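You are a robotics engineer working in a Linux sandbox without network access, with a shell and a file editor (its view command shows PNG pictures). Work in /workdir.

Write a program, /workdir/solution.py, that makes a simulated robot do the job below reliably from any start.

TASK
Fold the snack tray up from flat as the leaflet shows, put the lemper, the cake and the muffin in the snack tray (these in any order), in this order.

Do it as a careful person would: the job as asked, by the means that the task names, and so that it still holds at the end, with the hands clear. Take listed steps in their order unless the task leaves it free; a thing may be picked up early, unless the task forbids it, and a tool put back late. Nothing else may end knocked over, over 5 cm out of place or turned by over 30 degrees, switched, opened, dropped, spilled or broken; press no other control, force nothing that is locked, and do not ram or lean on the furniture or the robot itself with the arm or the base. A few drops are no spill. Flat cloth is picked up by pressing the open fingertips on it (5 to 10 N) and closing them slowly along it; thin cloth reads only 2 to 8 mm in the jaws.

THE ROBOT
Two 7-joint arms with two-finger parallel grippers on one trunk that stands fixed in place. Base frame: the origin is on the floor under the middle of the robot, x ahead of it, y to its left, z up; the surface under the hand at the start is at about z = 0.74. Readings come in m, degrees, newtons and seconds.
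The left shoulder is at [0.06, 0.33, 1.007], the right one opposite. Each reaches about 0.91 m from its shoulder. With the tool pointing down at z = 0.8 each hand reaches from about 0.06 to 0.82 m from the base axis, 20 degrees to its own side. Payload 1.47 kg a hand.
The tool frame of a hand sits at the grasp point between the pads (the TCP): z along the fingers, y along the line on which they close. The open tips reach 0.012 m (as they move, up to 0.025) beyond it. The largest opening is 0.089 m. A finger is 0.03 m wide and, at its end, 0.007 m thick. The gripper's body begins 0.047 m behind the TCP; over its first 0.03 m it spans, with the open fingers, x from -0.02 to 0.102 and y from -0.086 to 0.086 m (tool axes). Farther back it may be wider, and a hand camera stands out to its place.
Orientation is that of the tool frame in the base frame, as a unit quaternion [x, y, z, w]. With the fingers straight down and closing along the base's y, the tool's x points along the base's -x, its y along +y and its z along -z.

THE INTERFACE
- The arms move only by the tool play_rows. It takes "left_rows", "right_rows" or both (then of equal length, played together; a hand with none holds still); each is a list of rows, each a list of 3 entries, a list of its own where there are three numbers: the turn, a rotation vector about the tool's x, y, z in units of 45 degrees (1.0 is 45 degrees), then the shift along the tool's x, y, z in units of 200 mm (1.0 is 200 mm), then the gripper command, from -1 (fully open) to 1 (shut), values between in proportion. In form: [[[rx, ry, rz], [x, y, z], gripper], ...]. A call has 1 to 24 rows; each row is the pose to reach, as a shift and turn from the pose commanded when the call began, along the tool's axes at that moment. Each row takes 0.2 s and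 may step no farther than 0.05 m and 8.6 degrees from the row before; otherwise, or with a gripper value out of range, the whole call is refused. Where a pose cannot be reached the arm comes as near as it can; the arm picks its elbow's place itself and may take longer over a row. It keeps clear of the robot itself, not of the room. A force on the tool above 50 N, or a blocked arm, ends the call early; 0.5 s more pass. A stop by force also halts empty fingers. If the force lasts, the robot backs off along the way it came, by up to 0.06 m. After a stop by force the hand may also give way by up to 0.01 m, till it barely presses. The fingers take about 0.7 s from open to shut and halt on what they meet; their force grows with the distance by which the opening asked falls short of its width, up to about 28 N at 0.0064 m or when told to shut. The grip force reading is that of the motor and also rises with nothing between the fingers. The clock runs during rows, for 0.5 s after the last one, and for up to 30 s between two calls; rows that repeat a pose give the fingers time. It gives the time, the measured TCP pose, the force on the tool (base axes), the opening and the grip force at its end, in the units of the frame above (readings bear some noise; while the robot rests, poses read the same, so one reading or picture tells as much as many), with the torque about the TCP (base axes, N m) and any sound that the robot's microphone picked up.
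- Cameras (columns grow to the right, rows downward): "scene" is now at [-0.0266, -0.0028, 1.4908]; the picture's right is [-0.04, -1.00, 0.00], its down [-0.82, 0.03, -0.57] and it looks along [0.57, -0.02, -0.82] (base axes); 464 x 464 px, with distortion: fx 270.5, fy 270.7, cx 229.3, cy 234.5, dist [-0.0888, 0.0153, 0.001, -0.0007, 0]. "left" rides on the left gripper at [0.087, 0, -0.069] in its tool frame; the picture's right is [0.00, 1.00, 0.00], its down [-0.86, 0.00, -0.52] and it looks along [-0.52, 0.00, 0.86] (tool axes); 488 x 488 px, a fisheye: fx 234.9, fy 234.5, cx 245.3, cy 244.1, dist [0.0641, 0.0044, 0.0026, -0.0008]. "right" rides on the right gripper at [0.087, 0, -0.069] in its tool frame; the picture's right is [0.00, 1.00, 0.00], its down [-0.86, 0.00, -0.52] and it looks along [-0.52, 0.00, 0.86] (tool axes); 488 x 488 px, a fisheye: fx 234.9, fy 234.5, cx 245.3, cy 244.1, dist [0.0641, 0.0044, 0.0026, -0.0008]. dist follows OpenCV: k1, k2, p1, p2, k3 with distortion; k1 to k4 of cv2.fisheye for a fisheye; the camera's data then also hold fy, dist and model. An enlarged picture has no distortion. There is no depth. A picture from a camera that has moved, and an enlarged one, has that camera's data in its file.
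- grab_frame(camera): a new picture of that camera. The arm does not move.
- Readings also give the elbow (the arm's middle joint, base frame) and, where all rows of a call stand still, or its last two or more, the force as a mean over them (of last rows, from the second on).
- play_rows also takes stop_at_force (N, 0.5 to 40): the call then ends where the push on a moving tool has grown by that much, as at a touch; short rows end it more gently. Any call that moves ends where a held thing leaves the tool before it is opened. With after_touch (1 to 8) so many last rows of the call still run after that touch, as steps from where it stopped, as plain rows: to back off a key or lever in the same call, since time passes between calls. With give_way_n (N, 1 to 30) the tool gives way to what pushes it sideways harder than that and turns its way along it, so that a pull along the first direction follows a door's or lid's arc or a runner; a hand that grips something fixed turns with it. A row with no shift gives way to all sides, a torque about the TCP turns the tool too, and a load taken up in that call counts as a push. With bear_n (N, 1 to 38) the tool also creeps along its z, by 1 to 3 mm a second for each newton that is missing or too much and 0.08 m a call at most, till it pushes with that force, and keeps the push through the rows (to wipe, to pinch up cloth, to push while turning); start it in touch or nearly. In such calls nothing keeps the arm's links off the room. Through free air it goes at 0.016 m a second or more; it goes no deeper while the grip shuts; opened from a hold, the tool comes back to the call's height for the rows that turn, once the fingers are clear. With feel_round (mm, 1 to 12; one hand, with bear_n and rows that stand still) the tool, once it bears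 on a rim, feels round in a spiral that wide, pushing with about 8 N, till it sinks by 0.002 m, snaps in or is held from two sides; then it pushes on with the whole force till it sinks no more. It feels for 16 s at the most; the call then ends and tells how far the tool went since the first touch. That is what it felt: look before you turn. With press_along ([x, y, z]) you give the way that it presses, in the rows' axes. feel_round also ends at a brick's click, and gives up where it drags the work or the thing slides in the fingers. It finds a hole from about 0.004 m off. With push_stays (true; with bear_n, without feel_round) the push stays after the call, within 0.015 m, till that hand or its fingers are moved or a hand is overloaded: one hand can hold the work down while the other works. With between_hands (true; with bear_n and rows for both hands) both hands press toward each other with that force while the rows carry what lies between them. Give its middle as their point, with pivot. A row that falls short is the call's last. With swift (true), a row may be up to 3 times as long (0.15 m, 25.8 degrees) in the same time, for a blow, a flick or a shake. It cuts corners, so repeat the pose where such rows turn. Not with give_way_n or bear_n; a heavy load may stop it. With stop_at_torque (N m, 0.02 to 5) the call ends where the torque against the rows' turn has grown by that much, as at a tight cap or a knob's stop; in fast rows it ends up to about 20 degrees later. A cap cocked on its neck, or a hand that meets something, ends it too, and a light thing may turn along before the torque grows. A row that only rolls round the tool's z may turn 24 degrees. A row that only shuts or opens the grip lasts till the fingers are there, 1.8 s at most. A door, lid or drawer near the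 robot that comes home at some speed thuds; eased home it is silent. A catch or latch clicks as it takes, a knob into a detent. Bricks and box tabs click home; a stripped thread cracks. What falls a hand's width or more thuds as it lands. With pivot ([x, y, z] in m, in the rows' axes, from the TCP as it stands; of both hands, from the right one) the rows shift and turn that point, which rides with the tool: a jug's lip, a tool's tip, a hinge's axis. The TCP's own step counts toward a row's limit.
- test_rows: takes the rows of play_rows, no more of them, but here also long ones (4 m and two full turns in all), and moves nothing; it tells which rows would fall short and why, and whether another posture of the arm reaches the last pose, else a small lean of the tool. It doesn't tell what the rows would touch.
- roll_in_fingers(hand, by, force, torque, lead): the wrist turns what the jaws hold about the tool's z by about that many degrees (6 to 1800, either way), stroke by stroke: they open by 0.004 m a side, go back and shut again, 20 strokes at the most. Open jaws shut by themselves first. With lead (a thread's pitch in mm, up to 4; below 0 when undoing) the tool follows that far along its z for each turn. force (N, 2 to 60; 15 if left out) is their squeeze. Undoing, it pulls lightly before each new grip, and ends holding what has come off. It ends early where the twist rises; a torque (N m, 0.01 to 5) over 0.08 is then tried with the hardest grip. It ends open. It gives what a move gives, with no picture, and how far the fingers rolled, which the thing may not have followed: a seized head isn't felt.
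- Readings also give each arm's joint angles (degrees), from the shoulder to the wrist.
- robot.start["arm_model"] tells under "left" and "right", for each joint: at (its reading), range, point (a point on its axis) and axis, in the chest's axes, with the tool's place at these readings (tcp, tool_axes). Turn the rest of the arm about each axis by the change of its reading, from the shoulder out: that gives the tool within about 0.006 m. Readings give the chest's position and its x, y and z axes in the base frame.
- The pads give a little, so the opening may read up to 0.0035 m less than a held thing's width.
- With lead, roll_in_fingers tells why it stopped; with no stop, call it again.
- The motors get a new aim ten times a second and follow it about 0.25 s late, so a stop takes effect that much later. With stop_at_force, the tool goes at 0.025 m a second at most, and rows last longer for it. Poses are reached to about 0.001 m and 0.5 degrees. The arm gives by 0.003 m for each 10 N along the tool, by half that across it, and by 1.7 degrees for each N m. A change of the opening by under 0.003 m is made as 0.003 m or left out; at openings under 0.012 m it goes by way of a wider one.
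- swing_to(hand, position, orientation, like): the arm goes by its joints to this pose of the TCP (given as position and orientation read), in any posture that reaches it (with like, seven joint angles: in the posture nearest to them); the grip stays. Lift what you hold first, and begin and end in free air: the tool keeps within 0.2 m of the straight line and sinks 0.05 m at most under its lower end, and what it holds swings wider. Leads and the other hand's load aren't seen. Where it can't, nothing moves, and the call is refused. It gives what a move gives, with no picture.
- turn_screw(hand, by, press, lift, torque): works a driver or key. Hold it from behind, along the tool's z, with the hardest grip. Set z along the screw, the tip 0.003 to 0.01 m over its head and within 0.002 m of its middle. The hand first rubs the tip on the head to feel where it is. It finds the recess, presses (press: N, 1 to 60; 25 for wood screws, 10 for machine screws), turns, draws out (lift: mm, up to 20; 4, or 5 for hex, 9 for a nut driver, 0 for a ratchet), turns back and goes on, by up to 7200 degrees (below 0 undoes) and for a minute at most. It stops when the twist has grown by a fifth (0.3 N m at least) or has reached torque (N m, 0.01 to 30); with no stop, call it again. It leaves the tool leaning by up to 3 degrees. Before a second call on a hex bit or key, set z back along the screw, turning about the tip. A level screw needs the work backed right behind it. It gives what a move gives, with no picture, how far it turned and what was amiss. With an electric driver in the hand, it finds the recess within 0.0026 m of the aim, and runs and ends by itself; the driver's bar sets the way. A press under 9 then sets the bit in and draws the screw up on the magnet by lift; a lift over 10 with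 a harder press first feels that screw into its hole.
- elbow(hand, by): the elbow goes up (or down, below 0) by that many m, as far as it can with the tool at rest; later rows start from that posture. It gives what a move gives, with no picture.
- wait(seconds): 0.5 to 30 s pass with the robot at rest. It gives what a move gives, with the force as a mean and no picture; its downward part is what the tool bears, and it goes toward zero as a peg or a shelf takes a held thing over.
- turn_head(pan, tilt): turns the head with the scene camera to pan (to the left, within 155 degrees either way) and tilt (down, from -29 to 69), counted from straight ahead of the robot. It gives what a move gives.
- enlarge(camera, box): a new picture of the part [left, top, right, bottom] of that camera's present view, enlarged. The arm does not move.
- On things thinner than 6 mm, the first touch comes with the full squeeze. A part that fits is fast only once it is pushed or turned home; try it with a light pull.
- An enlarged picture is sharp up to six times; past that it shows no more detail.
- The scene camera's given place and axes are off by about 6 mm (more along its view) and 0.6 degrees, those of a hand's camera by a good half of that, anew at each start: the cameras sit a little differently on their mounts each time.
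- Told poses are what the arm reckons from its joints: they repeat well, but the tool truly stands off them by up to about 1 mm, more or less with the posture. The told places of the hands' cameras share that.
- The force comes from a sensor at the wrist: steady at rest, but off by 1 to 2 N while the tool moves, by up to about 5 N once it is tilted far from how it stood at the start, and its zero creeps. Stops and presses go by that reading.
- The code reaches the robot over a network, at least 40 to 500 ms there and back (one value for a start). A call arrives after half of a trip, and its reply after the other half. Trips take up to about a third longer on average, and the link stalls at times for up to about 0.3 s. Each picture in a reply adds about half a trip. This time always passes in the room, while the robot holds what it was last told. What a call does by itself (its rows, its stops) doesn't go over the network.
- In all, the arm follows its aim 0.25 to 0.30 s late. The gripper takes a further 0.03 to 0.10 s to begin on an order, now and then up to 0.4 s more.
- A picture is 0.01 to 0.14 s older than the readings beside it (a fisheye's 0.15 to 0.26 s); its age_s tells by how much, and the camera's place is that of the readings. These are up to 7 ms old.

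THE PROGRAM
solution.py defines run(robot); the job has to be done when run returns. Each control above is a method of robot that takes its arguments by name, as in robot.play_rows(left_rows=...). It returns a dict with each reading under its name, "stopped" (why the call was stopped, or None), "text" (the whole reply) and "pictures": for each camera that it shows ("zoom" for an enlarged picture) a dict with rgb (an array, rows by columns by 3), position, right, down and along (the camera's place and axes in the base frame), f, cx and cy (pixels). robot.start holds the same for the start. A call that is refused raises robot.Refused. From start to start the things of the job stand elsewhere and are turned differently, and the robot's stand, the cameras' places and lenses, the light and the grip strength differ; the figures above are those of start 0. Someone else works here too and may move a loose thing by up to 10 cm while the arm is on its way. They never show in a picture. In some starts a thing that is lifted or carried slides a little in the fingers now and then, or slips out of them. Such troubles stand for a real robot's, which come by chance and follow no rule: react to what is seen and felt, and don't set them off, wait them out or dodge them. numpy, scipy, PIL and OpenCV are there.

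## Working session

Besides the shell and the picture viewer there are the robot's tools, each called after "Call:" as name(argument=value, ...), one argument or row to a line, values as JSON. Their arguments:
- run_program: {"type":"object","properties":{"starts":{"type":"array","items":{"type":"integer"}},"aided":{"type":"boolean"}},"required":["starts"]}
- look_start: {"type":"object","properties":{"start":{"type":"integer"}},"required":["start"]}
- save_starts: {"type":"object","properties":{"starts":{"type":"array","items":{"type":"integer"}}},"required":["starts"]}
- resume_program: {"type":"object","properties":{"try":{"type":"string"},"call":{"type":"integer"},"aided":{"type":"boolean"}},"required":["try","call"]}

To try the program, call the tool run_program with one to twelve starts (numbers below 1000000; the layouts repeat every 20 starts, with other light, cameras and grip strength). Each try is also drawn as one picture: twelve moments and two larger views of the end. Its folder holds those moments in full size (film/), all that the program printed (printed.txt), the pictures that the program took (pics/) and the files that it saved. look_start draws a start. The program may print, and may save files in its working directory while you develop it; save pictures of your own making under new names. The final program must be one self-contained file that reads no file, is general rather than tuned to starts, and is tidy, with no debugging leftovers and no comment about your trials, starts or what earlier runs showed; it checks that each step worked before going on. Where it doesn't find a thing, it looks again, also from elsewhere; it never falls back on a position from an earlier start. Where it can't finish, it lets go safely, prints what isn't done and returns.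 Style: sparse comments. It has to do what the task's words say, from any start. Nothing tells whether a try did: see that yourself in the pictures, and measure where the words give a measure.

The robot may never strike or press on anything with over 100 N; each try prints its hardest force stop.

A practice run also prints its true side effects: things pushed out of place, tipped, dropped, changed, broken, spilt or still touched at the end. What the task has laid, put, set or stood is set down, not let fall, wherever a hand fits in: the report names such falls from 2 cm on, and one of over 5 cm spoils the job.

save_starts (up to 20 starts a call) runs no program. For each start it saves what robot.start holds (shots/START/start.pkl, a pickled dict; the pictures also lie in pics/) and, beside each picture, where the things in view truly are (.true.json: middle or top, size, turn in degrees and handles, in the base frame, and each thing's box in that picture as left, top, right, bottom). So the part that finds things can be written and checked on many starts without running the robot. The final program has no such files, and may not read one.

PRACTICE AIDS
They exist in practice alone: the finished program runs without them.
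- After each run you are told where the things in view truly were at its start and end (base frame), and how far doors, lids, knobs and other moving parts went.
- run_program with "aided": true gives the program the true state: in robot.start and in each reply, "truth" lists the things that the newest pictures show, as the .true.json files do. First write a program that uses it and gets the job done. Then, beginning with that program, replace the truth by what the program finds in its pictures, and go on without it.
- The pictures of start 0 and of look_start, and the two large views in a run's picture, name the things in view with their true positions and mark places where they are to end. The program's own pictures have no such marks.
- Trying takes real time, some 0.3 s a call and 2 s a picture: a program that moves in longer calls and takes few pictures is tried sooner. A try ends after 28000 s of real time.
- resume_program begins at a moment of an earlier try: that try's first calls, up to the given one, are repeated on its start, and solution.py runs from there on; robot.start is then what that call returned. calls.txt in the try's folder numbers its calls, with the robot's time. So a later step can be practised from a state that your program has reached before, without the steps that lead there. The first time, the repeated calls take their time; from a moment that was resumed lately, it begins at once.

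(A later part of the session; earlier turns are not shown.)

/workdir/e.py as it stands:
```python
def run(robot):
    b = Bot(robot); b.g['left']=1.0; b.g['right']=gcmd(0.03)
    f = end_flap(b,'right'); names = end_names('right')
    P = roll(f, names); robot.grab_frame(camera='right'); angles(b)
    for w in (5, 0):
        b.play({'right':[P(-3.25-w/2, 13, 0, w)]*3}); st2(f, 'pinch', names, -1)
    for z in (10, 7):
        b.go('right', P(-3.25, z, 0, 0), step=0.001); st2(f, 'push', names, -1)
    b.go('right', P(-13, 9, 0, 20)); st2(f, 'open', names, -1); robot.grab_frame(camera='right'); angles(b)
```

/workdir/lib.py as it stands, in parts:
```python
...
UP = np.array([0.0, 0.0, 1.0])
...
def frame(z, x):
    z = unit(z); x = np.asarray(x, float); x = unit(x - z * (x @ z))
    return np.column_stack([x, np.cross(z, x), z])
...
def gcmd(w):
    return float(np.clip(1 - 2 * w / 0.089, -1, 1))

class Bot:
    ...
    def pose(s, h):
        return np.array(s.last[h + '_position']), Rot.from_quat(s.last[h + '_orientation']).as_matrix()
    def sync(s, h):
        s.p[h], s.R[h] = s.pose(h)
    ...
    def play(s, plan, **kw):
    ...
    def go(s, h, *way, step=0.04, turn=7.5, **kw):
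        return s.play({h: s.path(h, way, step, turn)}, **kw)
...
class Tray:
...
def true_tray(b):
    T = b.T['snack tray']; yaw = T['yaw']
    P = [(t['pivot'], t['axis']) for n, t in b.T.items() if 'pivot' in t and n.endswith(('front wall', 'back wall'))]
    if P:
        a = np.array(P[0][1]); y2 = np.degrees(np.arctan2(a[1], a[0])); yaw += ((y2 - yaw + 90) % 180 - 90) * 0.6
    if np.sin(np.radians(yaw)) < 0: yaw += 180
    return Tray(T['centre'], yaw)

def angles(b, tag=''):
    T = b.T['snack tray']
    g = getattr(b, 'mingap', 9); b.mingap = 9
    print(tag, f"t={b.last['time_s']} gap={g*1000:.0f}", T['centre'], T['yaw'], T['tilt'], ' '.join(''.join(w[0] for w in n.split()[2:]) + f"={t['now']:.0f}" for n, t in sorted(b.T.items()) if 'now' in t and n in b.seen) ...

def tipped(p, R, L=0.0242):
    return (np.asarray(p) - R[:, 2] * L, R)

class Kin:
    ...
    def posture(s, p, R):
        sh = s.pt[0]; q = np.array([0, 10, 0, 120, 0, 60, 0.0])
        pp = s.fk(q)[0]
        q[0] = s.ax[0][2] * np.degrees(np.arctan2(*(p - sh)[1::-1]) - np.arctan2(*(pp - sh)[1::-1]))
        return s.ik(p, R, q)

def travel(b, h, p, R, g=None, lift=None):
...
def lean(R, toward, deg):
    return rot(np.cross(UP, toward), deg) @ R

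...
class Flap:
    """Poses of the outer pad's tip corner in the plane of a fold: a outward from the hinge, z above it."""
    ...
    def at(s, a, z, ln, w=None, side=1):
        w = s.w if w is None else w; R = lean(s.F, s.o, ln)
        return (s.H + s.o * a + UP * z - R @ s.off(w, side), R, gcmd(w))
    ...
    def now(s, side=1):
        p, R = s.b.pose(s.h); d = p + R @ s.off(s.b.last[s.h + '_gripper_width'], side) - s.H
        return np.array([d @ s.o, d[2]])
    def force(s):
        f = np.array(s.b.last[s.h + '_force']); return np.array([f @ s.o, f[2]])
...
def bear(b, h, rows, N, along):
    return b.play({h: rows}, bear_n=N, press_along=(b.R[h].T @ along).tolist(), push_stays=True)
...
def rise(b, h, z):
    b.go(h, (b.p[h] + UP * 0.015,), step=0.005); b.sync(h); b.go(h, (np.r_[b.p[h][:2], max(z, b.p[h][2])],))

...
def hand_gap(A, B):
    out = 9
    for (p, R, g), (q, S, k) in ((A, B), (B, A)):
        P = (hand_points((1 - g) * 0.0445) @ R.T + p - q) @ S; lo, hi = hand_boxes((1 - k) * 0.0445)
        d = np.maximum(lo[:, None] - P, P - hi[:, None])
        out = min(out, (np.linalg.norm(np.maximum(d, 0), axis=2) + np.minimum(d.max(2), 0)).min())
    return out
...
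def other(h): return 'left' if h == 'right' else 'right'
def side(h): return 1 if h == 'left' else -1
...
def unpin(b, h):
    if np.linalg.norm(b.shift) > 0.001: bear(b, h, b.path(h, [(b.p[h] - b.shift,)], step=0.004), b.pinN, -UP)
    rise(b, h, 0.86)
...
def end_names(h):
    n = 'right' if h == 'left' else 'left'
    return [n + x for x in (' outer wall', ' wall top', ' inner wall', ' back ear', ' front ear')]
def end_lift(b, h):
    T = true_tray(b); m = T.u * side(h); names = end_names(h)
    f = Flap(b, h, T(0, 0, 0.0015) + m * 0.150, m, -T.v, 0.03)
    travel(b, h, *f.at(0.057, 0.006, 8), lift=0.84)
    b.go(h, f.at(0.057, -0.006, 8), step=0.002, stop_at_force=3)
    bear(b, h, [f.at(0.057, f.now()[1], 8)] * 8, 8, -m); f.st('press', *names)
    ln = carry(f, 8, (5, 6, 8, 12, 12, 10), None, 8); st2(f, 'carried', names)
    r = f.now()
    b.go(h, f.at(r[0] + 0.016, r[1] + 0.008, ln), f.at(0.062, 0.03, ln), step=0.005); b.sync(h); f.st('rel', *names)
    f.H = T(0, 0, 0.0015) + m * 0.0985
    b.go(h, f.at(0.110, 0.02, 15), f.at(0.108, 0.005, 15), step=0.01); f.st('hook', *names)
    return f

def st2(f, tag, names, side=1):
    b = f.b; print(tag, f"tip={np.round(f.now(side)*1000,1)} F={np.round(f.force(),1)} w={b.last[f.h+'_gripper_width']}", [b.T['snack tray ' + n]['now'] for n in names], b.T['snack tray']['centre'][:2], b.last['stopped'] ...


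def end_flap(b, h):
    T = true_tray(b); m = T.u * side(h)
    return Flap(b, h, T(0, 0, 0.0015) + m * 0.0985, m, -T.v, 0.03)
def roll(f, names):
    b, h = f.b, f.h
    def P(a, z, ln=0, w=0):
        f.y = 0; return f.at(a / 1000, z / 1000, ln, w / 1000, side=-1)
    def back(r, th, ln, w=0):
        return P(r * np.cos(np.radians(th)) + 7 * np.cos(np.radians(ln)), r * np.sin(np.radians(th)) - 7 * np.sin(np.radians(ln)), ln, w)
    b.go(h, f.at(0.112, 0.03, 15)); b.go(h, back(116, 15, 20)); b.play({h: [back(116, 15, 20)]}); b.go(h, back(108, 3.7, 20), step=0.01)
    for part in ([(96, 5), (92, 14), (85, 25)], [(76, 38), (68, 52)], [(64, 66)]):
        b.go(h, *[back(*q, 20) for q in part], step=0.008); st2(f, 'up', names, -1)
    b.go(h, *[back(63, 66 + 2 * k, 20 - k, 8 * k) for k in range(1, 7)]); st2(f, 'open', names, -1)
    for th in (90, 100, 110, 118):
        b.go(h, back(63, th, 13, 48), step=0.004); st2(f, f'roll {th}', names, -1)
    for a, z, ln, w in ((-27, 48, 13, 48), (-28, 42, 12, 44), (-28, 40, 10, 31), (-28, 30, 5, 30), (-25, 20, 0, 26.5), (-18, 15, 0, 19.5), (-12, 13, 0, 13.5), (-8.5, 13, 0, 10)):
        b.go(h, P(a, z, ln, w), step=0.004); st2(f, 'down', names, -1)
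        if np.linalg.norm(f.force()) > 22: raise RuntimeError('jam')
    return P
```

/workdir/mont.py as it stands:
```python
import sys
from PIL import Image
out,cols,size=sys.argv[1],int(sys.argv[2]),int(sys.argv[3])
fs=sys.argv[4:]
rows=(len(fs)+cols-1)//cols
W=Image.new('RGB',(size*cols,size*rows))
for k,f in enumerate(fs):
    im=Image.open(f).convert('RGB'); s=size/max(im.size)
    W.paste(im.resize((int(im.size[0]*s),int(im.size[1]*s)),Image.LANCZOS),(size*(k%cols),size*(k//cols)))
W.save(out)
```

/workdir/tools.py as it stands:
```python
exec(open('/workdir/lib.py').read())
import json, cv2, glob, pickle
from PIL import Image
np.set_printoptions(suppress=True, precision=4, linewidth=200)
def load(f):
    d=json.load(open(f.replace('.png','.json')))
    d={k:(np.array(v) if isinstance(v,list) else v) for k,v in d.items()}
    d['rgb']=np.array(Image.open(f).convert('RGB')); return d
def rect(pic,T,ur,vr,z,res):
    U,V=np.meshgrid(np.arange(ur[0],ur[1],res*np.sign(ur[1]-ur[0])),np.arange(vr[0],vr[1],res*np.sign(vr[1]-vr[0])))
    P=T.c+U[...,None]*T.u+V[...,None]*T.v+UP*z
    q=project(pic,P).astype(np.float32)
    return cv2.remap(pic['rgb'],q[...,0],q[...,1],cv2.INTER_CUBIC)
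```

Call:
resume_program(
  try="031_start18",
  call=107,
  aided=true,
)

```text
start 18: the program ran to its end; ended at 269 s after 27 calls; force stops 0; side effects: st box is still touched; st box left front ear is still touched; st box left back ear is still touched; st box left inner is still touched; picture: runs/033_start18/film.png
truly, at the start (base frame, m): snack tray middle [0.427, 0.116, 0.741], turned 94.0 degrees; lemper middle [0.517, -0.145, 0.766], turned -60.0 degrees; snack tray inside top [0.423, 0.115, 0.743], turned 94.0 degrees; cake middle [0.558, -0.211, 0.765], turned -145.0 degrees; muffin middle [0.599, -0.276, 0.767], turned -148.0 degrees; snack tray front wall middle [0.507, 0.121, 0.741], turned to -0.0 degrees (shut 90.0, open 0.0); snack tray back wall middle [0.347, 0.11, 0.741], turned to -0.0 degrees (shut 90.0, open 0.0); snack tray right outer wall middle [0.418, 0.238, 0.741], turned to 0.0 degrees (shut 90.0, open 0.0); snack tray right front ear middle [0.498, 0.24, 0.741], turned to 0.0 degrees (shut 90.0, open 0.0); snack tray right wall top middle [0.416, 0.265, 0.741], turned to -0.0 degrees (shut 90.0, open 0.0); snack tray right back ear middle [0.339, 0.229, 0.741], turned to -0.0 degrees (shut 90.0, open 0.0); snack tray left outer wall middle [0.436, -0.007, 0.741], turned to 0.0 degrees (shut 90.0, open 0.0); snack tray left front ear middle [0.514, 0.002, 0.741], turned to -0.0 degrees (shut 90.0, open 0.0); snack tray right inner wall middle [0.414, 0.292, 0.741], turned to -0.0 degrees (shut 90.0, open 0.0); snack tray left back ear middle [0.356, -0.009, 0.741], turned to 0.0 degrees (shut 90.0, open 0.0); snack tray left wall top middle [0.438, -0.034, 0.741], turned to -0.0 degrees (shut 90.0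, open 0.0)
truly, at the end (base frame, m): snack tray middle [0.43, 0.118, 0.741], turned 94.0 degrees; lemper middle [0.517, -0.145, 0.766], turned -60.0 degrees; snack tray inside top [0.426, 0.118, 0.743], turned 94.0 degrees; cake middle [0.558, -0.211, 0.765], turned -145.0 degrees; snack tray left back ear middle [0.403, 0.018, 0.766], turned to 84.2 degrees (shut 90.0, open 0.0); snack tray left front ear middle [0.472, 0.023, 0.767], turned to 84.0 degrees (shut 90.0, open 0.0); snack tray left inner wall middle [0.439, -0.012, 0.751], turned to 148.8 degrees (shut 90.0, open 0.0); snack tray left outer wall middle [0.438, -0.004, 0.741], turned to -0.0 degrees (shut 90.0, open 0.0); snack tray right back ear middle [0.388, 0.216, 0.766], turned to 76.1 degrees (shut 90.0, open 0.0); snack tray right front ear middle [0.458, 0.222, 0.767], turned to 74.8 degrees (shut 90.0, open 0.0); snack tray left wall top middle [0.44, -0.031, 0.742], turned to 11.8 degrees (shut 90.0, open 0.0); snack tray right outer wall middle [0.421, 0.24, 0.742], turned to 0.0 degrees (shut 90.0, open 0.0); snack tray back wall middle [0.371, 0.114, 0.766], turned to 85.0 degrees (shut 90.0, open 0.0); snack tray front wall middle [0.489, 0.122, 0.765], turned to 82.4 degrees (shut 90.0, open 0.0); snack tray right wall top middle [0.419, 0.267, 0.742], turned to -0.0 degrees (shut 90.0, open 0.0); snack tray right inner wall middle [0.417, 0.294, 0.742], turned to -0.0 degrees (shut 90.0, open 0.0)
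truly, parts that move: snack tray front wall turns from 90 (shut) to 0 (open) degrees: -0 at the start, -0 to 84.8 on the way, 82.4 at the end; snack tray back wall turns from 90 (shut) to 0 (open) degrees: -0 at the start, -0 to 85.2 on the way, 85 at the end; snack tray right outer wall turns from 90 (shut) to 0 (open) degrees: 0 at the start, 0 to 0 on the way, 0 at the end; snack tray right front ear turns from 90 (shut) to 0 (open) degrees: 0 at the start, 0 to 74.8 on the way, 74.8 at the end; snack tray right wall top turns from 90 (shut) to 0 (open) degrees: -0 at the start, -0 to -0 on the way, -0 at the end; snack tray right back ear turns from 90 (shut) to 0 (open) degrees: -0 at the start, -0 to 76.1 on the way, 76.1 at the end; snack tray left outer wall turns from 90 (shut) to 0 (open) degrees: 0 at the start, 0 to 32.1 on the way, -0 at the end; snack tray left front ear turns from 90 (shut) to 0 (open) degrees: -0 at the start, -0 to 91.4 on the way, 84 at the end
up tip=[84.9 34.6] F=[3.1 1. ] w=0.0 [3.0, 17.4, 35.1, 77.2, 73.4] [0.43, 0.118] 
up tip=[48.9 51.7] F=[ 1.7 -0.3] w=0.0 [15.2, 19.4, 69.6, 77.2, 73.4] [0.43, 0.118] 
up tip=[33.3 57.5] F=[ 1.4 -0.5] w=0.0 [25.9, 19.0, 76.9, 77.2, 73.4] [0.43, 0.118] 
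open tip=[20.7 61.4] F=[0.7 0.6] w=0.0476 [32.1, 18.3, 84.2, 77.2, 73.5] [0.43, 0.118] 
roll 90 tip=[ 7.1 62.5] F=[0.5 0.2] w=0.0479 [14.4, 10.2, 65.1, 77.2, 73.5] [0.43, 0.118] 
roll 100 tip=[-3.7 61.7] F=[1.2 0.8] w=0.0479 [15.9, 13.3, 77.1, 77.2, 73.4] [0.43, 0.118] 
roll 110 tip=[-14.7  59.7] F=[0.8 1.1] w=0.0479 [18.1, 15.8, 89.8, 77.2, 73.4] [0.43, 0.118] 
roll 118 tip=[-22.   55.8] F=[1.5 0.9] w=0.0479 [19.7, 16.3, 101.8, 77.2, 73.4] [0.43, 0.118] 
down tip=[-26.3  49. ] F=[1.5 0.8] w=0.0479 [18.6, 16.3, 114.9, 77.2, 75.1] [0.43, 0.118] 
down tip=[-27.6  44.4] F=[1.3 1.2] w=0.0444 [20.6, 16.4, 123.3, 81.8, 82.0] [0.43, 0.118] 
down tip=[-28.  42.] F=[1.1 1. ] w=0.0308 [20.4, 15.2, 127.8, 84.4, 84.7] [0.43, 0.118] 
down tip=[-28.7  31.9] F=[0.3 0.8] w=0.0304 [11.9, 13.3, 127.0, 85.8, 85.7] [0.43, 0.118] 
down tip=[-24.4  21.9] F=[-0.4  1.2] w=0.0262 [5.7, 13.3, 133.9, 85.8, 85.7] [0.43, 0.118] 
down tip=[-18.2  16.9] F=[-0.6  1.3] w=0.0192 [2.6, 13.5, 139.7, 86.6, 86.5] [0.43, 0.118] 
down tip=[-11.9  14.3] F=[-0.9  0.9] w=0.0133 [3.7, 13.1, 143.8, 86.5, 86.4] [0.43, 0.118] 
down tip=[-9.2 14.8] F=[-0.8  0.8] w=0.0101 [5.6, 13.0, 143.4, 86.9, 86.8] [0.43, 0.118] 
 t=262.2 gap=64 [0.43, 0.118, 0.741] 94.0 0 bw=85 fw=82 lbe=87 lfe=87 liw=143 low=6 lwt=13 rbe=76 rfe=75 riw=-0 row=0 rwt=-0
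pinch tip=[-6.1 14.7] F=[0.7 0.2] w=0.0046 [10.5, 13.0, 144.8, 89.5, 89.5] [0.43, 0.118] 
pinch tip=[-5.3 14.7] F=[0.1 1.4] w=0.0032 [10.9, 13.0, 144.9, 90.2, 90.1] [0.43, 0.118] 
push tip=[-5.4 14.7] F=[1.8 7.4] w=0.0032 [10.8, 13.0, 144.9, 90.3, 90.2] [0.43, 0.118] 
push tip=[-6.4 14.4] F=[ 2.8 12.2] w=0.0032 [10.8, 12.8, 145.4, 91.5, 91.4] [0.43, 0.118] 
open tip=[-14.5  10.6] F=[-1.8  1.2] w=0.0196 [-0.0, 11.8, 148.8, 84.2, 84.0] [0.43, 0.118] 
 t=268.8 gap=74 [0.43, 0.118, 0.741] 94.0 0 bw=85 fw=82 lbe=84 lfe=84 liw=149 low=-0 lwt=12 rbe=76 rfe=75 riw=-0 row=0 rwt=-0
```

```bash
cd /workdir; python - <<'E'
s=open('lib.py').read()
s=s[:s.index("def roll(")]
s+='''def roll(f, names, r2=68):
    b, h = f.b, f.h
    def P(a, z, ln=0, w=0):
        f.y = 0; return f.at(a / 1000, z / 1000, ln, w / 1000, side=-1)
    def K(a, z, ln, w=0):
        return P(a + 7 * np.cos(np.radians(ln)), z - 7 * np.sin(np.radians(ln)), ln, w)
    def back(r, th, ln, w=0):
        return K(r * np.cos(np.radians(th)), r * np.sin(np.radians(th)), ln, w)
    b.go(h, f.at(0.112, 0.03, 15)); b.go(h, back(116, 15, 20)); b.play({h: [back(116, 15, 20)]}); b.go(h, back(108, 4, 20), step=0.01)
    for part in ([(95, 5), (90, 9), (88, 16), (88, 24), (88, 32)], [(88, a) for a in range(40, 81, 8)], [(88, 88), (88, 96), (88, 102)], [(88, 108)]):
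        b.go(h, *[back(*q, 20) for q in part], step=0.013); st2(f, 'up', names, -1)
    b.go(h, *[back(88, a, 22) for a in range(100, 35, -10)], back(r2, 33, 25)); st2(f, 'rest', names, -1)
    b.go(h, *[back(r2, a, 25 - (a - 40) / 8) for a in range(40, 91, 10)], step=0.013); st2(f, 'up', names, -1)
    for a, z, w in ((-6, r2, 0), (-12, r2 - 1, 15), (-18, 65, 30), (-24, 61, 44), (-30, 56, 48)):
        b.go(h, K(a, z, 15, w), step=0.003); st2(f, 'roll', names, -1)
    for a, z, ln, w in ((-27, 48, 13, 48), (-28, 42, 12, 44), (-28, 40, 10, 31), (-28, 30, 5, 30), (-25, 20, 0, 26.5), (-18, 15, 0, 19.5), (-12, 13, 0, 13.5), (-8.5, 13, 0, 10)):
        b.go(h, P(a, z, ln, w), step=0.004); st2(f, 'down', names, -1)
        if np.linalg.norm(f.force()) > 22: raise RuntimeError('jam')
    return P
'''
s=s.replace("return [n + x for x in (' outer wall', ' wall top', ' inner wall', ' back ear', ' front ear')]","return [n + x for x in (' outer wall', ' wall top', ' inner wall', ' back ear', ' front ear')] + ['back wall', 'front wall']")
open('lib.py','w').write(s)
E
cat lib.py e.py > solution.py
```

```text
(no output)
```

Call:
resume_program(
  try="031_start18",
  call=107,
  aided=true,
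)

```text
start 18: the program ran to its end; ended at 277 s after 30 calls; force stops 0; side effects: st box is still touched; st box left inner is still touched; picture: runs/034_start18/film.png
truly, at the start (base frame, m): snack tray middle [0.427, 0.116, 0.741], turned 94.0 degrees; lemper middle [0.517, -0.145, 0.766], turned -60.0 degrees; snack tray inside top [0.423, 0.115, 0.743], turned 94.0 degrees; cake middle [0.558, -0.211, 0.765], turned -145.0 degrees; muffin middle [0.599, -0.276, 0.767], turned -148.0 degrees; snack tray front wall middle [0.507, 0.121, 0.741], turned to -0.0 degrees (shut 90.0, open 0.0); snack tray back wall middle [0.347, 0.11, 0.741], turned to -0.0 degrees (shut 90.0, open 0.0); snack tray right outer wall middle [0.418, 0.238, 0.741], turned to 0.0 degrees (shut 90.0, open 0.0); snack tray right front ear middle [0.498, 0.24, 0.741], turned to 0.0 degrees (shut 90.0, open 0.0); snack tray right wall top middle [0.416, 0.265, 0.741], turned to -0.0 degrees (shut 90.0, open 0.0); snack tray right back ear middle [0.339, 0.229, 0.741], turned to -0.0 degrees (shut 90.0, open 0.0); snack tray left outer wall middle [0.436, -0.007, 0.741], turned to 0.0 degrees (shut 90.0, open 0.0); snack tray left front ear middle [0.514, 0.002, 0.741], turned to -0.0 degrees (shut 90.0, open 0.0); snack tray right inner wall middle [0.414, 0.292, 0.741], turned to -0.0 degrees (shut 90.0, open 0.0); snack tray left back ear middle [0.356, -0.009, 0.741], turned to 0.0 degrees (shut 90.0, open 0.0); snack tray left wall top middle [0.438, -0.034, 0.741], turned to -0.0 degrees (shut 90.0, open 0.0)
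truly, at the end (base frame, m): snack tray middle [0.43, 0.118, 0.741], turned 94.0 degrees; lemper middle [0.517, -0.145, 0.766], turned -60.0 degrees; snack tray inside top [0.426, 0.118, 0.743], turned 94.0 degrees; cake middle [0.558, -0.211, 0.765], turned -145.0 degrees; snack tray left inner wall middle [0.436, 0.029, 0.77], turned to 118.2 degrees (shut 90.0, open 0.0); snack tray left outer wall middle [0.437, 0.02, 0.766], turned to 90.1 degrees (shut 90.0, open 0.0); snack tray left wall top middle [0.436, 0.023, 0.792], turned to 53.6 degrees (shut 90.0, open 0.0); snack tray left back ear middle [0.401, 0.021, 0.767], turned to 89.6 degrees (shut 90.0, open 0.0); snack tray left front ear middle [0.472, 0.026, 0.767], turned to 89.6 degrees (shut 90.0, open 0.0); snack tray right back ear middle [0.387, 0.216, 0.767], turned to 76.1 degrees (shut 90.0, open 0.0); snack tray right front ear middle [0.459, 0.222, 0.767], turned to 74.8 degrees (shut 90.0, open 0.0); snack tray right outer wall middle [0.421, 0.24, 0.742], turned to 0.0 degrees (shut 90.0, open 0.0); snack tray back wall middle [0.37, 0.114, 0.765], turned to 82.2 degrees (shut 90.0, open 0.0); snack tray front wall middle [0.489, 0.122, 0.765], turned to 81.9 degrees (shut 90.0, open 0.0); snack tray right wall top middle [0.419, 0.267, 0.742], turned to -0.0 degrees (shut 90.0, open 0.0); snack tray right inner wall middle [0.417, 0.294, 0.742], turned to -0.0 degrees (shut 90.0, open 0.0)
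truly, parts that move: snack tray front wall turns from 90 (shut) to 0 (open) degrees: -0 at the start, -0 to 84.8 on the way, 81.9 at the end; snack tray back wall turns from 90 (shut) to 0 (open) degrees: -0 at the start, -0 to 85.2 on the way, 82.2 at the end; snack tray right outer wall turns from 90 (shut) to 0 (open) degrees: 0 at the start, 0 to 0 on the way, 0 at the end; snack tray right front ear turns from 90 (shut) to 0 (open) degrees: 0 at the start, 0 to 74.8 on the way, 74.8 at the end; snack tray right wall top turns from 90 (shut) to 0 (open) degrees: -0 at the start, -0 to -0 on the way, -0 at the end; snack tray right back ear turns from 90 (shut) to 0 (open) degrees: -0 at the start, -0 to 76.1 on the way, 76.1 at the end; snack tray left outer wall turns from 90 (shut) to 0 (open) degrees: 0 at the start, 0 to 90.6 on the way, 90.1 at the end; snack tray left front ear turns from 90 (shut) to 0 (open) degrees: -0 at the start, -0 to 90 on the way, 89.6 at the end
6] F=[1.2 3.5] w=0.0 [-0.0, 17.3, 69.2, 77.2, 73.4, 82.8, 80.5] [0.43, 0.118] 
up tip=[ 6.8 67.7] F=[0.2 1.2] w=0.0 [57.0, 16.4, 67.4, 82.0, 80.4, 81.9, 79.4] [0.43, 0.118] 
roll tip=[ 1.3 68. ] F=[0.2 1.6] w=0.0 [62.0, 16.4, 67.3, 83.3, 82.0, 81.9, 79.4] [0.43, 0.118] 
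roll tip=[-4.7 67. ] F=[0.2 1.8] w=0.0147 [67.9, 16.3, 67.8, 84.7, 83.7, 81.9, 79.4] [0.43, 0.118] 
roll tip=[-11.6  65.5] F=[-0.4  1.9] w=0.0301 [73.5, 15.8, 68.5, 86.0, 85.3, 81.9, 79.4] [0.43, 0.118] 
roll tip=[-17.4  61.5] F=[-0.3  2.1] w=0.0444 [77.7, 16.7, 72.7, 86.9, 86.4, 81.9, 79.4] [0.43, 0.118] 
roll tip=[-23.3  56.9] F=[-0.2  2.1] w=0.0483 [83.0, 16.9, 77.5, 88.0, 87.7, 81.9, 79.4] [0.43, 0.118] 
down tip=[-27.3  50.3] F=[-0.3  1.8] w=0.0483 [87.4, 17.2, 86.1, 89.0, 88.8, 81.9, 79.4] [0.43, 0.118] 
down tip=[-28.1  44.4] F=[-0.5  2.1] w=0.0437 [89.6, 17.2, 95.5, 89.5, 89.4, 81.9, 79.4] [0.43, 0.118] 
down tip=[-27.8  41.8] F=[0.5 1.7] w=0.0311 [87.5, 15.6, 102.8, 89.0, 88.9, 81.9, 79.4] [0.43, 0.118] 
   STOPPED stopped in row 3 (right hand): the held thing left the tool; the commanded pose is now the measured one
down tip=[-28.7  32.2] F=[0.1 1.7] w=0.0301 [89.8, 16.1, 115.3, 89.5, 89.5, 81.9, 79.4] [0.43, 0.118] stopped in row 3 (right hand): the held thing left the tool; the commanded pose is now the measured one
down tip=[-25.1  21.6] F=[-0.6  3.3] w=0.0262 [90.4, 18.2, 128.0, 89.9, 89.9, 81.9, 79.4] [0.43, 0.118] 
down tip=[-18.8  18.5] F=[0.1 7.1] w=0.0199 [90.5, 32.1, 125.8, 90.0, 89.9, 81.9, 79.7] [0.43, 0.118] 
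down tip=[-15.9  16.3] F=[-1.3  5.5] w=0.0171 [90.5, 39.5, 124.7, 89.9, 89.9, 82.0, 79.9] [0.43, 0.118] 
down tip=[-11.7  14.6] F=[-2.8  2.5] w=0.0129 [90.5, 49.2, 123.2, 89.9, 89.9, 82.1, 80.5] [0.43, 0.118] 
 t=266.5 gap=64 [0.43, 0.118, 0.741] 94.0 0 bw=82 fw=80 lbe=90 lfe=90 liw=123 low=90 lwt=49 rbe=76 rfe=75 riw=-0 row=0 rwt=-0
pinch tip=[-8.3 13.6] F=[-1.1  2.4] w=0.0095 [90.6, 56.4, 122.2, 90.0, 90.0, 82.2, 81.0] [0.43, 0.118] 
pinch tip=[-7.8 13.3] F=[0.1 1.1] w=0.0091 [90.5, 59.3, 120.1, 89.9, 89.9, 82.2, 81.7] [0.43, 0.118] 
push tip=[-8.  13.3] F=[1.9 7.6] w=0.0091 [90.5, 59.5, 120.0, 90.0, 90.0, 82.2, 81.8] [0.43, 0.118] 
push tip=[-8.  13.3] F=[ 4.1 13.7] w=0.0091 [90.5, 59.9, 119.5, 90.0, 90.0, 82.2, 81.8] [0.43, 0.118] 
open tip=[-13.    8.4] F=[-1.9 -1.5] w=0.0196 [90.1, 53.6, 118.2, 89.6, 89.6, 82.2, 81.9] [0.43, 0.118] 
 t=277.0 gap=74 [0.43, 0.118, 0.741] 94.0 0 bw=82 fw=82 lbe=90 lfe=90 liw=118 low=90 lwt=54 rbe=76 rfe=75 riw=-0 row=0 rwt=-0
```

```bash
cd /workdir; head -7 runs/034_start18/printed.txt; ls runs/034_start18/pics; python mont.py v/a.png 2 600 runs/034_start18/pics/*right.png
```

```text
up tip=[81.1 45.1] F=[ 1.3 -0.1] w=0.0 [12.7, 15.9, 30.3, 77.2, 73.4, 85.2, 84.8] [0.43, 0.118] 
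up tip=[21.9 85.9] F=[0.8 0.7] w=0.0 [61.4, 14.3, 27.5, 83.6, 82.4, 82.8, 80.5] [0.43, 0.118] 
up tip=[-12.2  85.5] F=[0.1 1. ] w=0.0 [84.2, 13.7, 26.4, 88.4, 88.2, 82.8, 80.5] [0.43, 0.118] 
up tip=[-20.5  82.6] F=[0.3 0.6] w=0.0 [90.3, 13.4, 26.1, 89.8, 89.8, 82.8, 80.5] [0.43, 0.118] 
rest tip=[64.5 36.6] F=[1.2 3.5] w=0.0 [-0.0, 17.3, 69.2, 77.2, 73.4, 82.8, 80.5] [0.43, 0.118] 
up tip=[ 6.8 67.7] F=[0.2 1.2] w=0.0 [57.0, 16.4, 67.4, 82.0, 80.4, 81.9, 79.4] [0.43, 0.118] 
roll tip=[ 1.3 68. ] F=[0.2 1.6] w=0.0 [62.0, 16.4, 67.3, 83.3, 82.0, 81.9, 79.4] [0.43, 0.118] 
165_right.json
165_right.png
171_right.json
171_right.png
```

View /workdir/v/a.png

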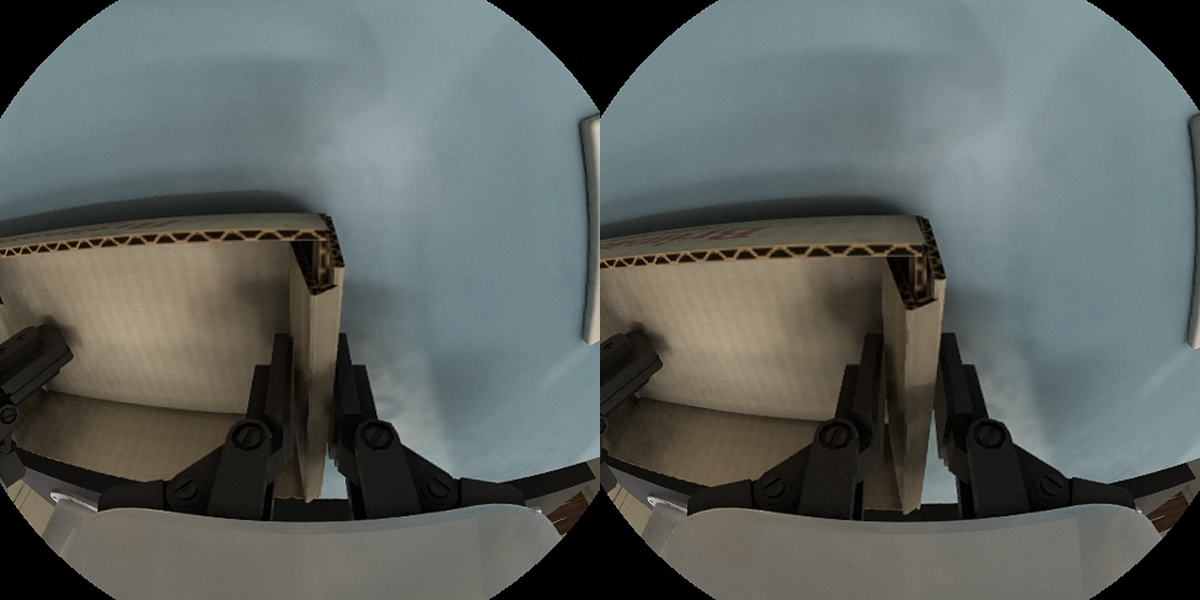

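```bash
cd /workdir; tail -8 runs/034_start18/calls.txt; cat > e.py <<'E'
def run(robot):
    b = Bot(robot); b.g['left']=1.0; h='right'; b.g[h]=1.0
    f = end_flap(b,h); names = end_names(h)
    def P(a, z, ln=0, w=0): return f.at(a / 1000, z / 1000, ln, w / 1000, side=-1)
    st2(f,'start',names,-1)
    for N in (15, 22, 28, 34, 40-2):
        b.play({h:[(b.p[h],b.R[h],1.0)]*3}, bear_n=N, press_along=[0,0,1]); st2(f, f'bear {N}', names, -1)
        if f.now()[1]<0.006: break
    b.go(h, P(-16, 13, 0, 22)); b.play({h:[P(-16, 13, 0, 22)]}); b.sync(h); st2(f, 'open', names, -1)
    b.go(h, P(-30, 13, 0, 40), step=0.005); st2(f, 'open', names, -1)
    b.go(h, P(-30, 70, 0, 40)); st2(f, 'up', names, -1); robot.grab_frame(camera=h)
    b.play({h:[P(-30, 70, 0, 0)]}); b.go(h, P(-3, 58, 0, 0))
    for N in (6, 12, 18, 24, 30):
        bear(b, h, [(b.p[h],b.R[h],1.0)]*4, N, -UP); st2(f, f'top {N}', names, -1)
    rise(b, h, 0.83); st2(f, 'up', names, -1); robot.grab_frame(camera=h)
E
cat lib.py e.py > solution.py
```

```text
130 266.5 s play_rows
131 266.6 s grab_frame
132 267.8 s play_rows
133 273.8 s play_rows
134 275.0 s play_rows
135 276.2 s play_rows
136 277.0 s play_rows
137 277.1 s grab_frame
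```

Call:
resume_program(
  try="034_start18",
  call=133,
  aided=true,
)

```text
start 18: the program ran to its end; ended at 296 s after 20 calls; force stops 0; side effects: st box is still touched; picture: runs/035_start18/film.png
truly, at the start (base frame, m): snack tray middle [0.427, 0.116, 0.741], turned 94.0 degrees; lemper middle [0.517, -0.145, 0.766], turned -60.0 degrees; snack tray inside top [0.423, 0.115, 0.743], turned 94.0 degrees; cake middle [0.558, -0.211, 0.765], turned -145.0 degrees; muffin middle [0.599, -0.276, 0.767], turned -148.0 degrees; snack tray front wall middle [0.507, 0.121, 0.741], turned to -0.0 degrees (shut 90.0, open 0.0); snack tray back wall middle [0.347, 0.11, 0.741], turned to -0.0 degrees (shut 90.0, open 0.0); snack tray right outer wall middle [0.418, 0.238, 0.741], turned to 0.0 degrees (shut 90.0, open 0.0); snack tray right front ear middle [0.498, 0.24, 0.741], turned to 0.0 degrees (shut 90.0, open 0.0); snack tray right wall top middle [0.416, 0.265, 0.741], turned to -0.0 degrees (shut 90.0, open 0.0); snack tray right back ear middle [0.339, 0.229, 0.741], turned to -0.0 degrees (shut 90.0, open 0.0); snack tray left outer wall middle [0.436, -0.007, 0.741], turned to 0.0 degrees (shut 90.0, open 0.0); snack tray left front ear middle [0.514, 0.002, 0.741], turned to -0.0 degrees (shut 90.0, open 0.0); snack tray right inner wall middle [0.414, 0.292, 0.741], turned to -0.0 degrees (shut 90.0, open 0.0); snack tray left back ear middle [0.356, -0.009, 0.741], turned to 0.0 degrees (shut 90.0, open 0.0); snack tray left wall top middle [0.438, -0.034, 0.741], turned to -0.0 degrees (shut 90.0, open 0.0)
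truly, at the end (base frame, m): snack tray middle [0.43, 0.118, 0.741], turned 94.0 degrees; lemper middle [0.517, -0.145, 0.766], turned -60.0 degrees; snack tray inside top [0.426, 0.118, 0.743], turned 94.0 degrees; cake middle [0.558, -0.211, 0.765], turned -145.0 degrees; muffin middle [0.599, -0.276, 0.767], turned -148.0 degrees; snack tray left inner wall middle [0.438, -0.002, 0.791], turned to 71.3 degrees (shut 90.0, open 0.0); snack tray right back ear middle [0.387, 0.216, 0.767], turned to 76.1 degrees (shut 90.0, open 0.0); snack tray right front ear middle [0.458, 0.222, 0.767], turned to 74.8 degrees (shut 90.0, open 0.0); snack tray left wall top middle [0.44, -0.02, 0.774], turned to 33.3 degrees (shut 90.0, open 0.0); snack tray left back ear middle [0.402, 0.015, 0.767], turned to 77.2 degrees (shut 90.0, open 0.0); snack tray left front ear middle [0.473, 0.02, 0.767], turned to 75.3 degrees (shut 90.0, open 0.0); snack tray right outer wall middle [0.421, 0.24, 0.742], turned to 0.1 degrees (shut 90.0, open 0.0); snack tray left outer wall middle [0.438, 0.001, 0.756], turned to 36.6 degrees (shut 90.0, open 0.0); snack tray back wall middle [0.371, 0.114, 0.766], turned to 84.0 degrees (shut 90.0, open 0.0); snack tray front wall middle [0.489, 0.122, 0.765], turned to 82.5 degrees (shut 90.0, open 0.0); snack tray right wall top middle [0.419, 0.267, 0.742], turned to -0.0 degrees (shut 90.0, open 0.0)
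truly, parts that move: snack tray front wall turns from 90 (shut) to 0 (open) degrees: -0 at the start, -0 to 84.8 on the way, 82.5 at the end; snack tray back wall turns from 90 (shut) to 0 (open) degrees: -0 at the start, -0 to 85.2 on the way, 84 at the end; snack tray right outer wall turns from 90 (shut) to 0 (open) degrees: 0 at the start, 0 to 0.1 on the way, 0.1 at the end; snack tray right front ear turns from 90 (shut) to 0 (open) degrees: 0 at the start, 0 to 74.8 on the way, 74.8 at the end; snack tray right wall top turns from 90 (shut) to 0 (open) degrees: -0 at the start, -0 to -0 on the way, -0 at the end; snack tray right back ear turns from 90 (shut) to 0 (open) degrees: -0 at the start, -0 to 76.1 on the way, 76.1 at the end; snack tray left outer wall turns from 90 (shut) to 0 (open) degrees: 0 at the start, 0 to 90.6 on the way, 36.6 at the end; snack tray left front ear turns from 90 (shut) to 0 (open) degrees: -0 at the start, -0 to 90 on the way, 75.3 at the end
start tip=[-7.8 13.5] F=[0.1 1.1] w=0.0091 [90.5, 59.3, 120.1, 89.9, 89.9, 82.2, 81.7] [0.43, 0.118] 
bear 15 tip=[-8.  13.2] F=[ 5.2 16.9] w=0.0091 [90.5, 60.0, 119.4, 90.0, 90.0, 82.2, 81.8] [0.43, 0.118] 
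bear 22 tip=[-7.8 11.7] F=[ 6.5 20.7] w=0.0091 [90.5, 60.5, 119.0, 89.9, 89.9, 82.3, 81.9] [0.43, 0.118] 
bear 28 tip=[-7.8 11.7] F=[ 9.2 29.1] w=0.0091 [90.5, 60.7, 118.8, 89.9, 90.0, 82.3, 81.9] [0.43, 0.118] 
bear 34 tip=[-7.9 11.6] F=[11.3 34.9] w=0.0091 [90.5, 61.4, 118.2, 89.9, 89.9, 82.3, 82.0] [0.43, 0.118] 
bear 38 tip=[-7.9  9.7] F=[11.6 35.3] w=0.0091 [90.4, 62.3, 117.3, 89.8, 89.8, 82.3, 82.1] [0.43, 0.118] 
open tip=[-18.5  -0.9] F=[-0.7  6.3] w=0.0231 [90.1, 57.5, 117.0, 89.6, 89.6, 82.3, 82.1] [0.43, 0.118] 
open tip=[-29.7   7.8] F=[-2.8 -2.5] w=0.0409 [87.3, 45.2, 102.9, 89.0, 88.9, 82.3, 82.1] [0.43, 0.118] 
up tip=[-27.3  64.6] F=[ 0.3 -0.5] w=0.0399 [51.7, 34.6, 70.9, 80.7, 80.6, 82.3, 82.1] [0.43, 0.118] 
top 6 tip=[-0.9 43.2] F=[-0.6  0.4] w=0.0 [26.1, 36.9, 87.8, 77.2, 73.4, 82.3, 82.1] [0.43, 0.118] 
top 12 tip=[-3.1 42.5] F=[ 1.5 12.3] w=0.0 [28.0, 37.6, 88.2, 77.2, 77.0, 82.3, 81.9] [0.43, 0.118] 
top 18 tip=[-3.3 42.3] F=[ 2.4 17.9] w=0.0 [28.2, 37.8, 88.2, 77.8, 78.0, 82.4, 82.2] [0.43, 0.118] 
top 24 tip=[-4.7 42.1] F=[ 2.9 24.9] w=0.0 [29.7, 38.0, 88.3, 81.2, 81.5, 82.4, 82.3] [0.43, 0.118] 
top 30 tip=[-5.6 42.1] F=[ 3.1 29.7] w=0.0 [30.4, 38.4, 88.3, 83.4, 83.7, 82.8, 82.6] [0.43, 0.118] 
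up tip=[-1.3 62.6] F=[-0.2 -0.7] w=0.0 [36.4, 33.3, 71.8, 77.2, 75.3, 84.0, 82.6] [0.43, 0.118]
```

```bash
cd /workdir; cat > t.py <<'E'
exec(open('tools.py').read())
st=pickle.load(open('shots/18/start.pkl','rb'))
K={h:Kin(st,h) for h in ('left','right')}
for c in ((0.43,0.118),(0.52,0.15)):
  T=Tray(c,90)
  for h in ('right','left'):
    k=other(h); m=T.u*side(h)
    for s in (1,-1):   # presser on side s (near=+1)
      for wl,pu,pv in ((0,22,0),(0,10,20),(0,0,25),(0,15,15),(12,22,0),(15,22,5),(0,22,22)):
        Rw=lean(frame(-UP,-s*T.v),-s*T.v,wl); pw=T(0,-s*0.025,0.0145)+m*0.0955
        Rp=lean(lean(frame(-UP,s*T.v),-m,pu),s*T.v,pv); pp=T(0,s*0.034,0.054)+m*0.093
        A=tipped(pw,Rw)+(gcmd(0.012),); B=tipped(pp,Rp)+(1.0,)
        q,e=K[k].posture(B[0],B[1]); q2,e2=K[h].posture(A[0],A[1])
        if c[0]==0.43 or (wl,pu,pv) in((0,10,20),(15,22,5)): print(c,h,'near' if s>0 else 'far',(wl,pu,pv),'gap %.0f'%(hand_gap(A,B)*1000),'presser q5,q6',q[4:6].round(),round(e,3),'worker',q2[3:6].round())
E
python t.py
```

```text
(0.43, 0.118) right near (0, 22, 0) gap -27 presser q5,q6 [44. 25.] 0.0 worker [115.   0.  39.]
(0.43, 0.118) right near (0, 10, 20) gap -2 presser q5,q6 [-39.   7.] 0.0 worker [115.   0.  39.]
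(0.43, 0.118) right near (0, 0, 25) gap 5 presser q5,q6 [-54.  22.] 0.0 worker [115.   0.  39.]
(0.43, 0.118) right near (0, 15, 15) gap -10 presser q5,q6 [11.  4.] 0.0 worker [115.   0.  39.]
(0.43, 0.118) right near (12, 22, 0) gap -8 presser q5,q6 [44. 25.] 0.0 worker [103.   8.  54.]
(0.43, 0.118) right near (15, 22, 5) gap -1 presser q5,q6 [48. 18.] 0.0 worker [99. 10. 58.]
(0.43, 0.118) right near (0, 22, 22) gap 3 presser q5,q6 [-26. -14.] 0.0 worker [115.   0.  39.]
(0.43, 0.118) right far (0, 22, 0) gap -27 presser q5,q6 [38. 29.] 0.0 worker [123.  -0.  35.]
(0.43, 0.118) right far (0, 10, 20) gap -2 presser q5,q6 [20. 61.] 0.0 worker [123.  -0.  35.]
(0.43, 0.118) right far (0, 0, 25) gap 5 presser q5,q6 [12. 75.] 0.0 worker [123.  -0.  35.]
(0.43, 0.118) right far (0, 15, 15) gap -10 presser q5,q6 [24. 52.] 0.0 worker [123.  -0.  35.]
(0.43, 0.118) right far (12, 22, 0) gap -8 presser q5,q6 [38. 29.] 0.0 worker [131. -19.  24.]
(0.43, 0.118) right far (15, 22, 5) gap -1 presser q5,q6 [36. 36.] 0.0 worker [132. -26.  22.]
(0.43, 0.118) right far (0, 22, 22) gap 3 presser q5,q6 [32. 58.] 0.0 worker [123.  -0.  35.]
(0.43, 0.118) left near (0, 22, 0) gap -27 presser q5,q6 [21. 25.] 0.0 worker [141.   0.  29.]
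(0.43, 0.118) left near (0, 10, 20) gap -2 presser q5,q6 [-22.  25.] 0.0 worker [141.   0.  29.]
(0.43, 0.118) left near (0, 0, 25) gap 5 presser q5,q6 [-30.  40.] 0.0 worker [141.   0.  29.]
(0.43, 0.118) left near (0, 15, 15) gap -10 presser q5,q6 [-9. 20.] 0.0 worker [141.   0.  29.]
(0.43, 0.118) left near (12, 22, 0) gap -8 presser q5,q6 [21. 25.] 0.0 worker [129.   4.  46.]
(0.43, 0.118) left near (15, 22, 5) gap -1 presser q5,q6 [16. 19.] 0.0 worker [126.   5.  50.]
(0.43, 0.118) left near (0, 22, 22) gap 3 presser q5,q6 [-16.   3.] 0.0 worker [141.   0.  29.]
(0.43, 0.118) left far (0, 22, 0) gap -27 presser q5,q6 [20. 32.] 0.0 worker [151.  -0.  27.]
(0.43, 0.118) left far (0, 10, 20) gap -2 presser q5,q6 [18. 75.] 0.0 worker [151.  -0.  27.]
(0.43, 0.118) left far (0, 0, 25) gap 5 presser q5,q6 [  6. 101.] 0.029 worker [151.  -0.  27.]
(0.43, 0.118) left far (0, 15, 15) gap -10 presser q5,q6 [20. 60.] 0.0 worker [151.  -0.  27.]
(0.43, 0.118) left far (12, 22, 0) gap -8 presser q5,q6 [20. 32.] 0.0 worker [160. -21.  10.]
(0.43, 0.118) left far (15, 22, 5) gap -1 presser q5,q6 [23. 38.] 0.0 worker [161. -37.   6.]
(0.43, 0.118) left far (0, 22, 22) gap 3 presser q5,q6 [29. 61.] 0.0 worker [151.  -0.  27.]
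(0.52, 0.15) right near (0, 10, 20) gap -2 presser q5,q6 [-12.   6.] 0.0 worker [89.  0. 49.]
(0.52, 0.15) right near (15, 22, 5) gap -1 presser q5,q6 [40. 25.] 0.0 worker [67.  7. 72.]
(0.52, 0.15) right far (0, 10, 20) gap -2 presser q5,q6 [16. 71.] 0.0 worker [101.  -0.  44.]
(0.52, 0.15) right far (15, 22, 5) gap -1 presser q5,q6 [29. 44.] 0.0 worker [114. -18.  27.]
(0.52, 0.15) left near (0, 10, 20) gap -2 presser q5,q6 [-14.  31.] 0.0 worker [123.   0.  35.]
(0.52, 0.15) left near (15, 22, 5) gap -1 presser q5,q6 [13. 30.] 0.0 worker [105.   2.  58.]
(0.52, 0.15) left far (0, 10, 20) gap -2 presser q5,q6 [ 5. 89.] 0.06 worker [134.  -0.  31.]
(0.52, 0.15) left far (15, 22, 5) gap -1 presser q5,q6 [18. 55.] 0.0 worker [148. -15.   8.]
```

```bash
cd /workdir; python - <<'E'
s=open('lib.py').read()
s=s[:s.index("def end_flap(")]
s=s.replace("f = Flap(b, h, T(0, 0, 0.0015) + m * 0.150, m, -T.v, 0.03)","f = Flap(b, h, T(0, 0, 0.0015) + m * 0.150, m, -side(h) * T.v, 0.03)")
s=s.replace("    b.go(h, f.at(0.110, 0.02, 15), f.at(0.108, 0.005, 15), step=0.01); f.st('hook', *names)\n","")
s+='''def end_flap(b, h):
    T = true_tray(b); m = T.u * side(h)
    return Flap(b, h, T(0, 0, 0.0015) + m * 0.0985, m, -side(h) * T.v, 0.03)
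def roll(f, names):
    b, h = f.b, f.h; across = f.F[:, 0]
    def P(a, z, ln=0, w=0, v=0):
        f.y = 0; p, R, g = f.at(a / 1000, z / 1000, ln, w / 1000, side=-1); return p + across * v / 1000, R, g
    def K(a, z, ln, w=0, v=0):
        return P(a + 7 * np.cos(np.radians(ln)), z - 7 * np.sin(np.radians(ln)), ln, w, v)
    def back(r, th, ln, w=0):
        return K(r * np.cos(np.radians(th)), r * np.sin(np.radians(th)), ln, w)
    b.go(h, back(116, 15, 20)); b.go(h, back(108, 4, 20), step=0.01)
    for part in ([(95, 5), (90, 9), (88, 16), (88, 24), (88, 32)], [(88, a) for a in range(40, 105, 8)]):
        b.go(h, *[back(*q, 20) for q in part], step=0.013); st2(f, 'up', names, -1)
    for a, z, ln, w, v in ((-27, 82, 19, 28, 5), (-33, 72, 17, 56, 15), (-36, 62, 15, 56, 25), (-37, 55, 15, 56, 31)):
        b.go(h, K(a, z, ln, w, v), step=0.004); st2(f, 'roll', names, -1)
    for a, z, ln, w in ((-30, 46, 14, 52), (-29, 42, 10, 32), (-28, 30, 5, 30), (-25, 20, 0, 26.5), (-18, 15, 0, 19.5), (-11, 13, 0, 12.5)):
        b.go(h, P(a, z, ln, w, 31), step=0.004); st2(f, 'down', names, -1)
        if np.linalg.norm(f.force()) > 22: raise RuntimeError('jam')
    return P
def lock(f, P, names):
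    b, h = f.b, f.h; k = other(h); across = f.F[:, 0]
    unpin(b, k)
    R = lean(frame(-UP, -across), -across, 27)
    p, Rw = b.pose(h); mid = f.H + f.o * ((p - f.H) @ f.o)
    edge = mid - across * 0.047 + UP * 0.060; tip = edge - R[:, 0] * 0.015
    travel(b, k, *tipped(tip - f.o * 0.06 + UP * 0.02 - across * 0.01, R), 1.0, 0.86)
    b.go(k, tipped(tip, R), step=0.015)
    def tell(tag):
        q, S = b.pose(k); e = q + S[:, 2] * 0.0242 + S[:, 0] * 0.015 - f.H
        st2(f, f"{tag} edge a={e @ f.o * 1000:.1f} z={e[2] * 1000:.1f} Fk={b.last[k + '_force']}", names, -1)
    tell('above')
    for N in (8, 14, 20):
        bear(b, k, [(b.p[k], b.R[k], 1.0)] * 4, N, -UP); tell(f'press {N}')
    b.play({h: [(b.p[h], b.R[h], 1.0)] * 3}); tell('pinch')
    bear(b, k, [(b.p[k], b.R[k], 1.0)] * 4, 28, -UP); tell('press 28')
    b.play({h: [(b.p[h], b.R[h], gcmd(0.014))] * 3}); tell('loose')
    bear(b, k, [(b.p[k], b.R[k], 1.0)] * 4, 35, -UP); tell('press 35')
    rise(b, k, 0.85); tell('lifted')
    b.play({h: [(b.p[h], b.R[h], gcmd(0.03))] * 3}); tell('open')
    print(b.mingap)
'''
s=s.replace("*[l for l in b.last['text'].split('\\n') if 'hear' in l or 'sound' in l or 'click' in l])","*[l for l in b.last['text'].split('\\n') if 'hear' in l or 'sound' in l or 'click' in l or 'microph' in l], [k for k in b.last if 'sound' in k or 'hear' in k] or '')")
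open('lib.py','w').write(s)
E
cat > e.py <<'E'
def run(robot):
    b = Bot(robot); b.g['left']=b.g['right']=1.0; b.shift=np.zeros(3); b.pinN=28
    f = end_lift(b,'right'); names = end_names('right')
    P = roll(f, names); lock(f, P, names); robot.grab_frame(camera='right'); angles(b)
E
cat lib.py e.py > solution.py
```

```text
(no output)
```

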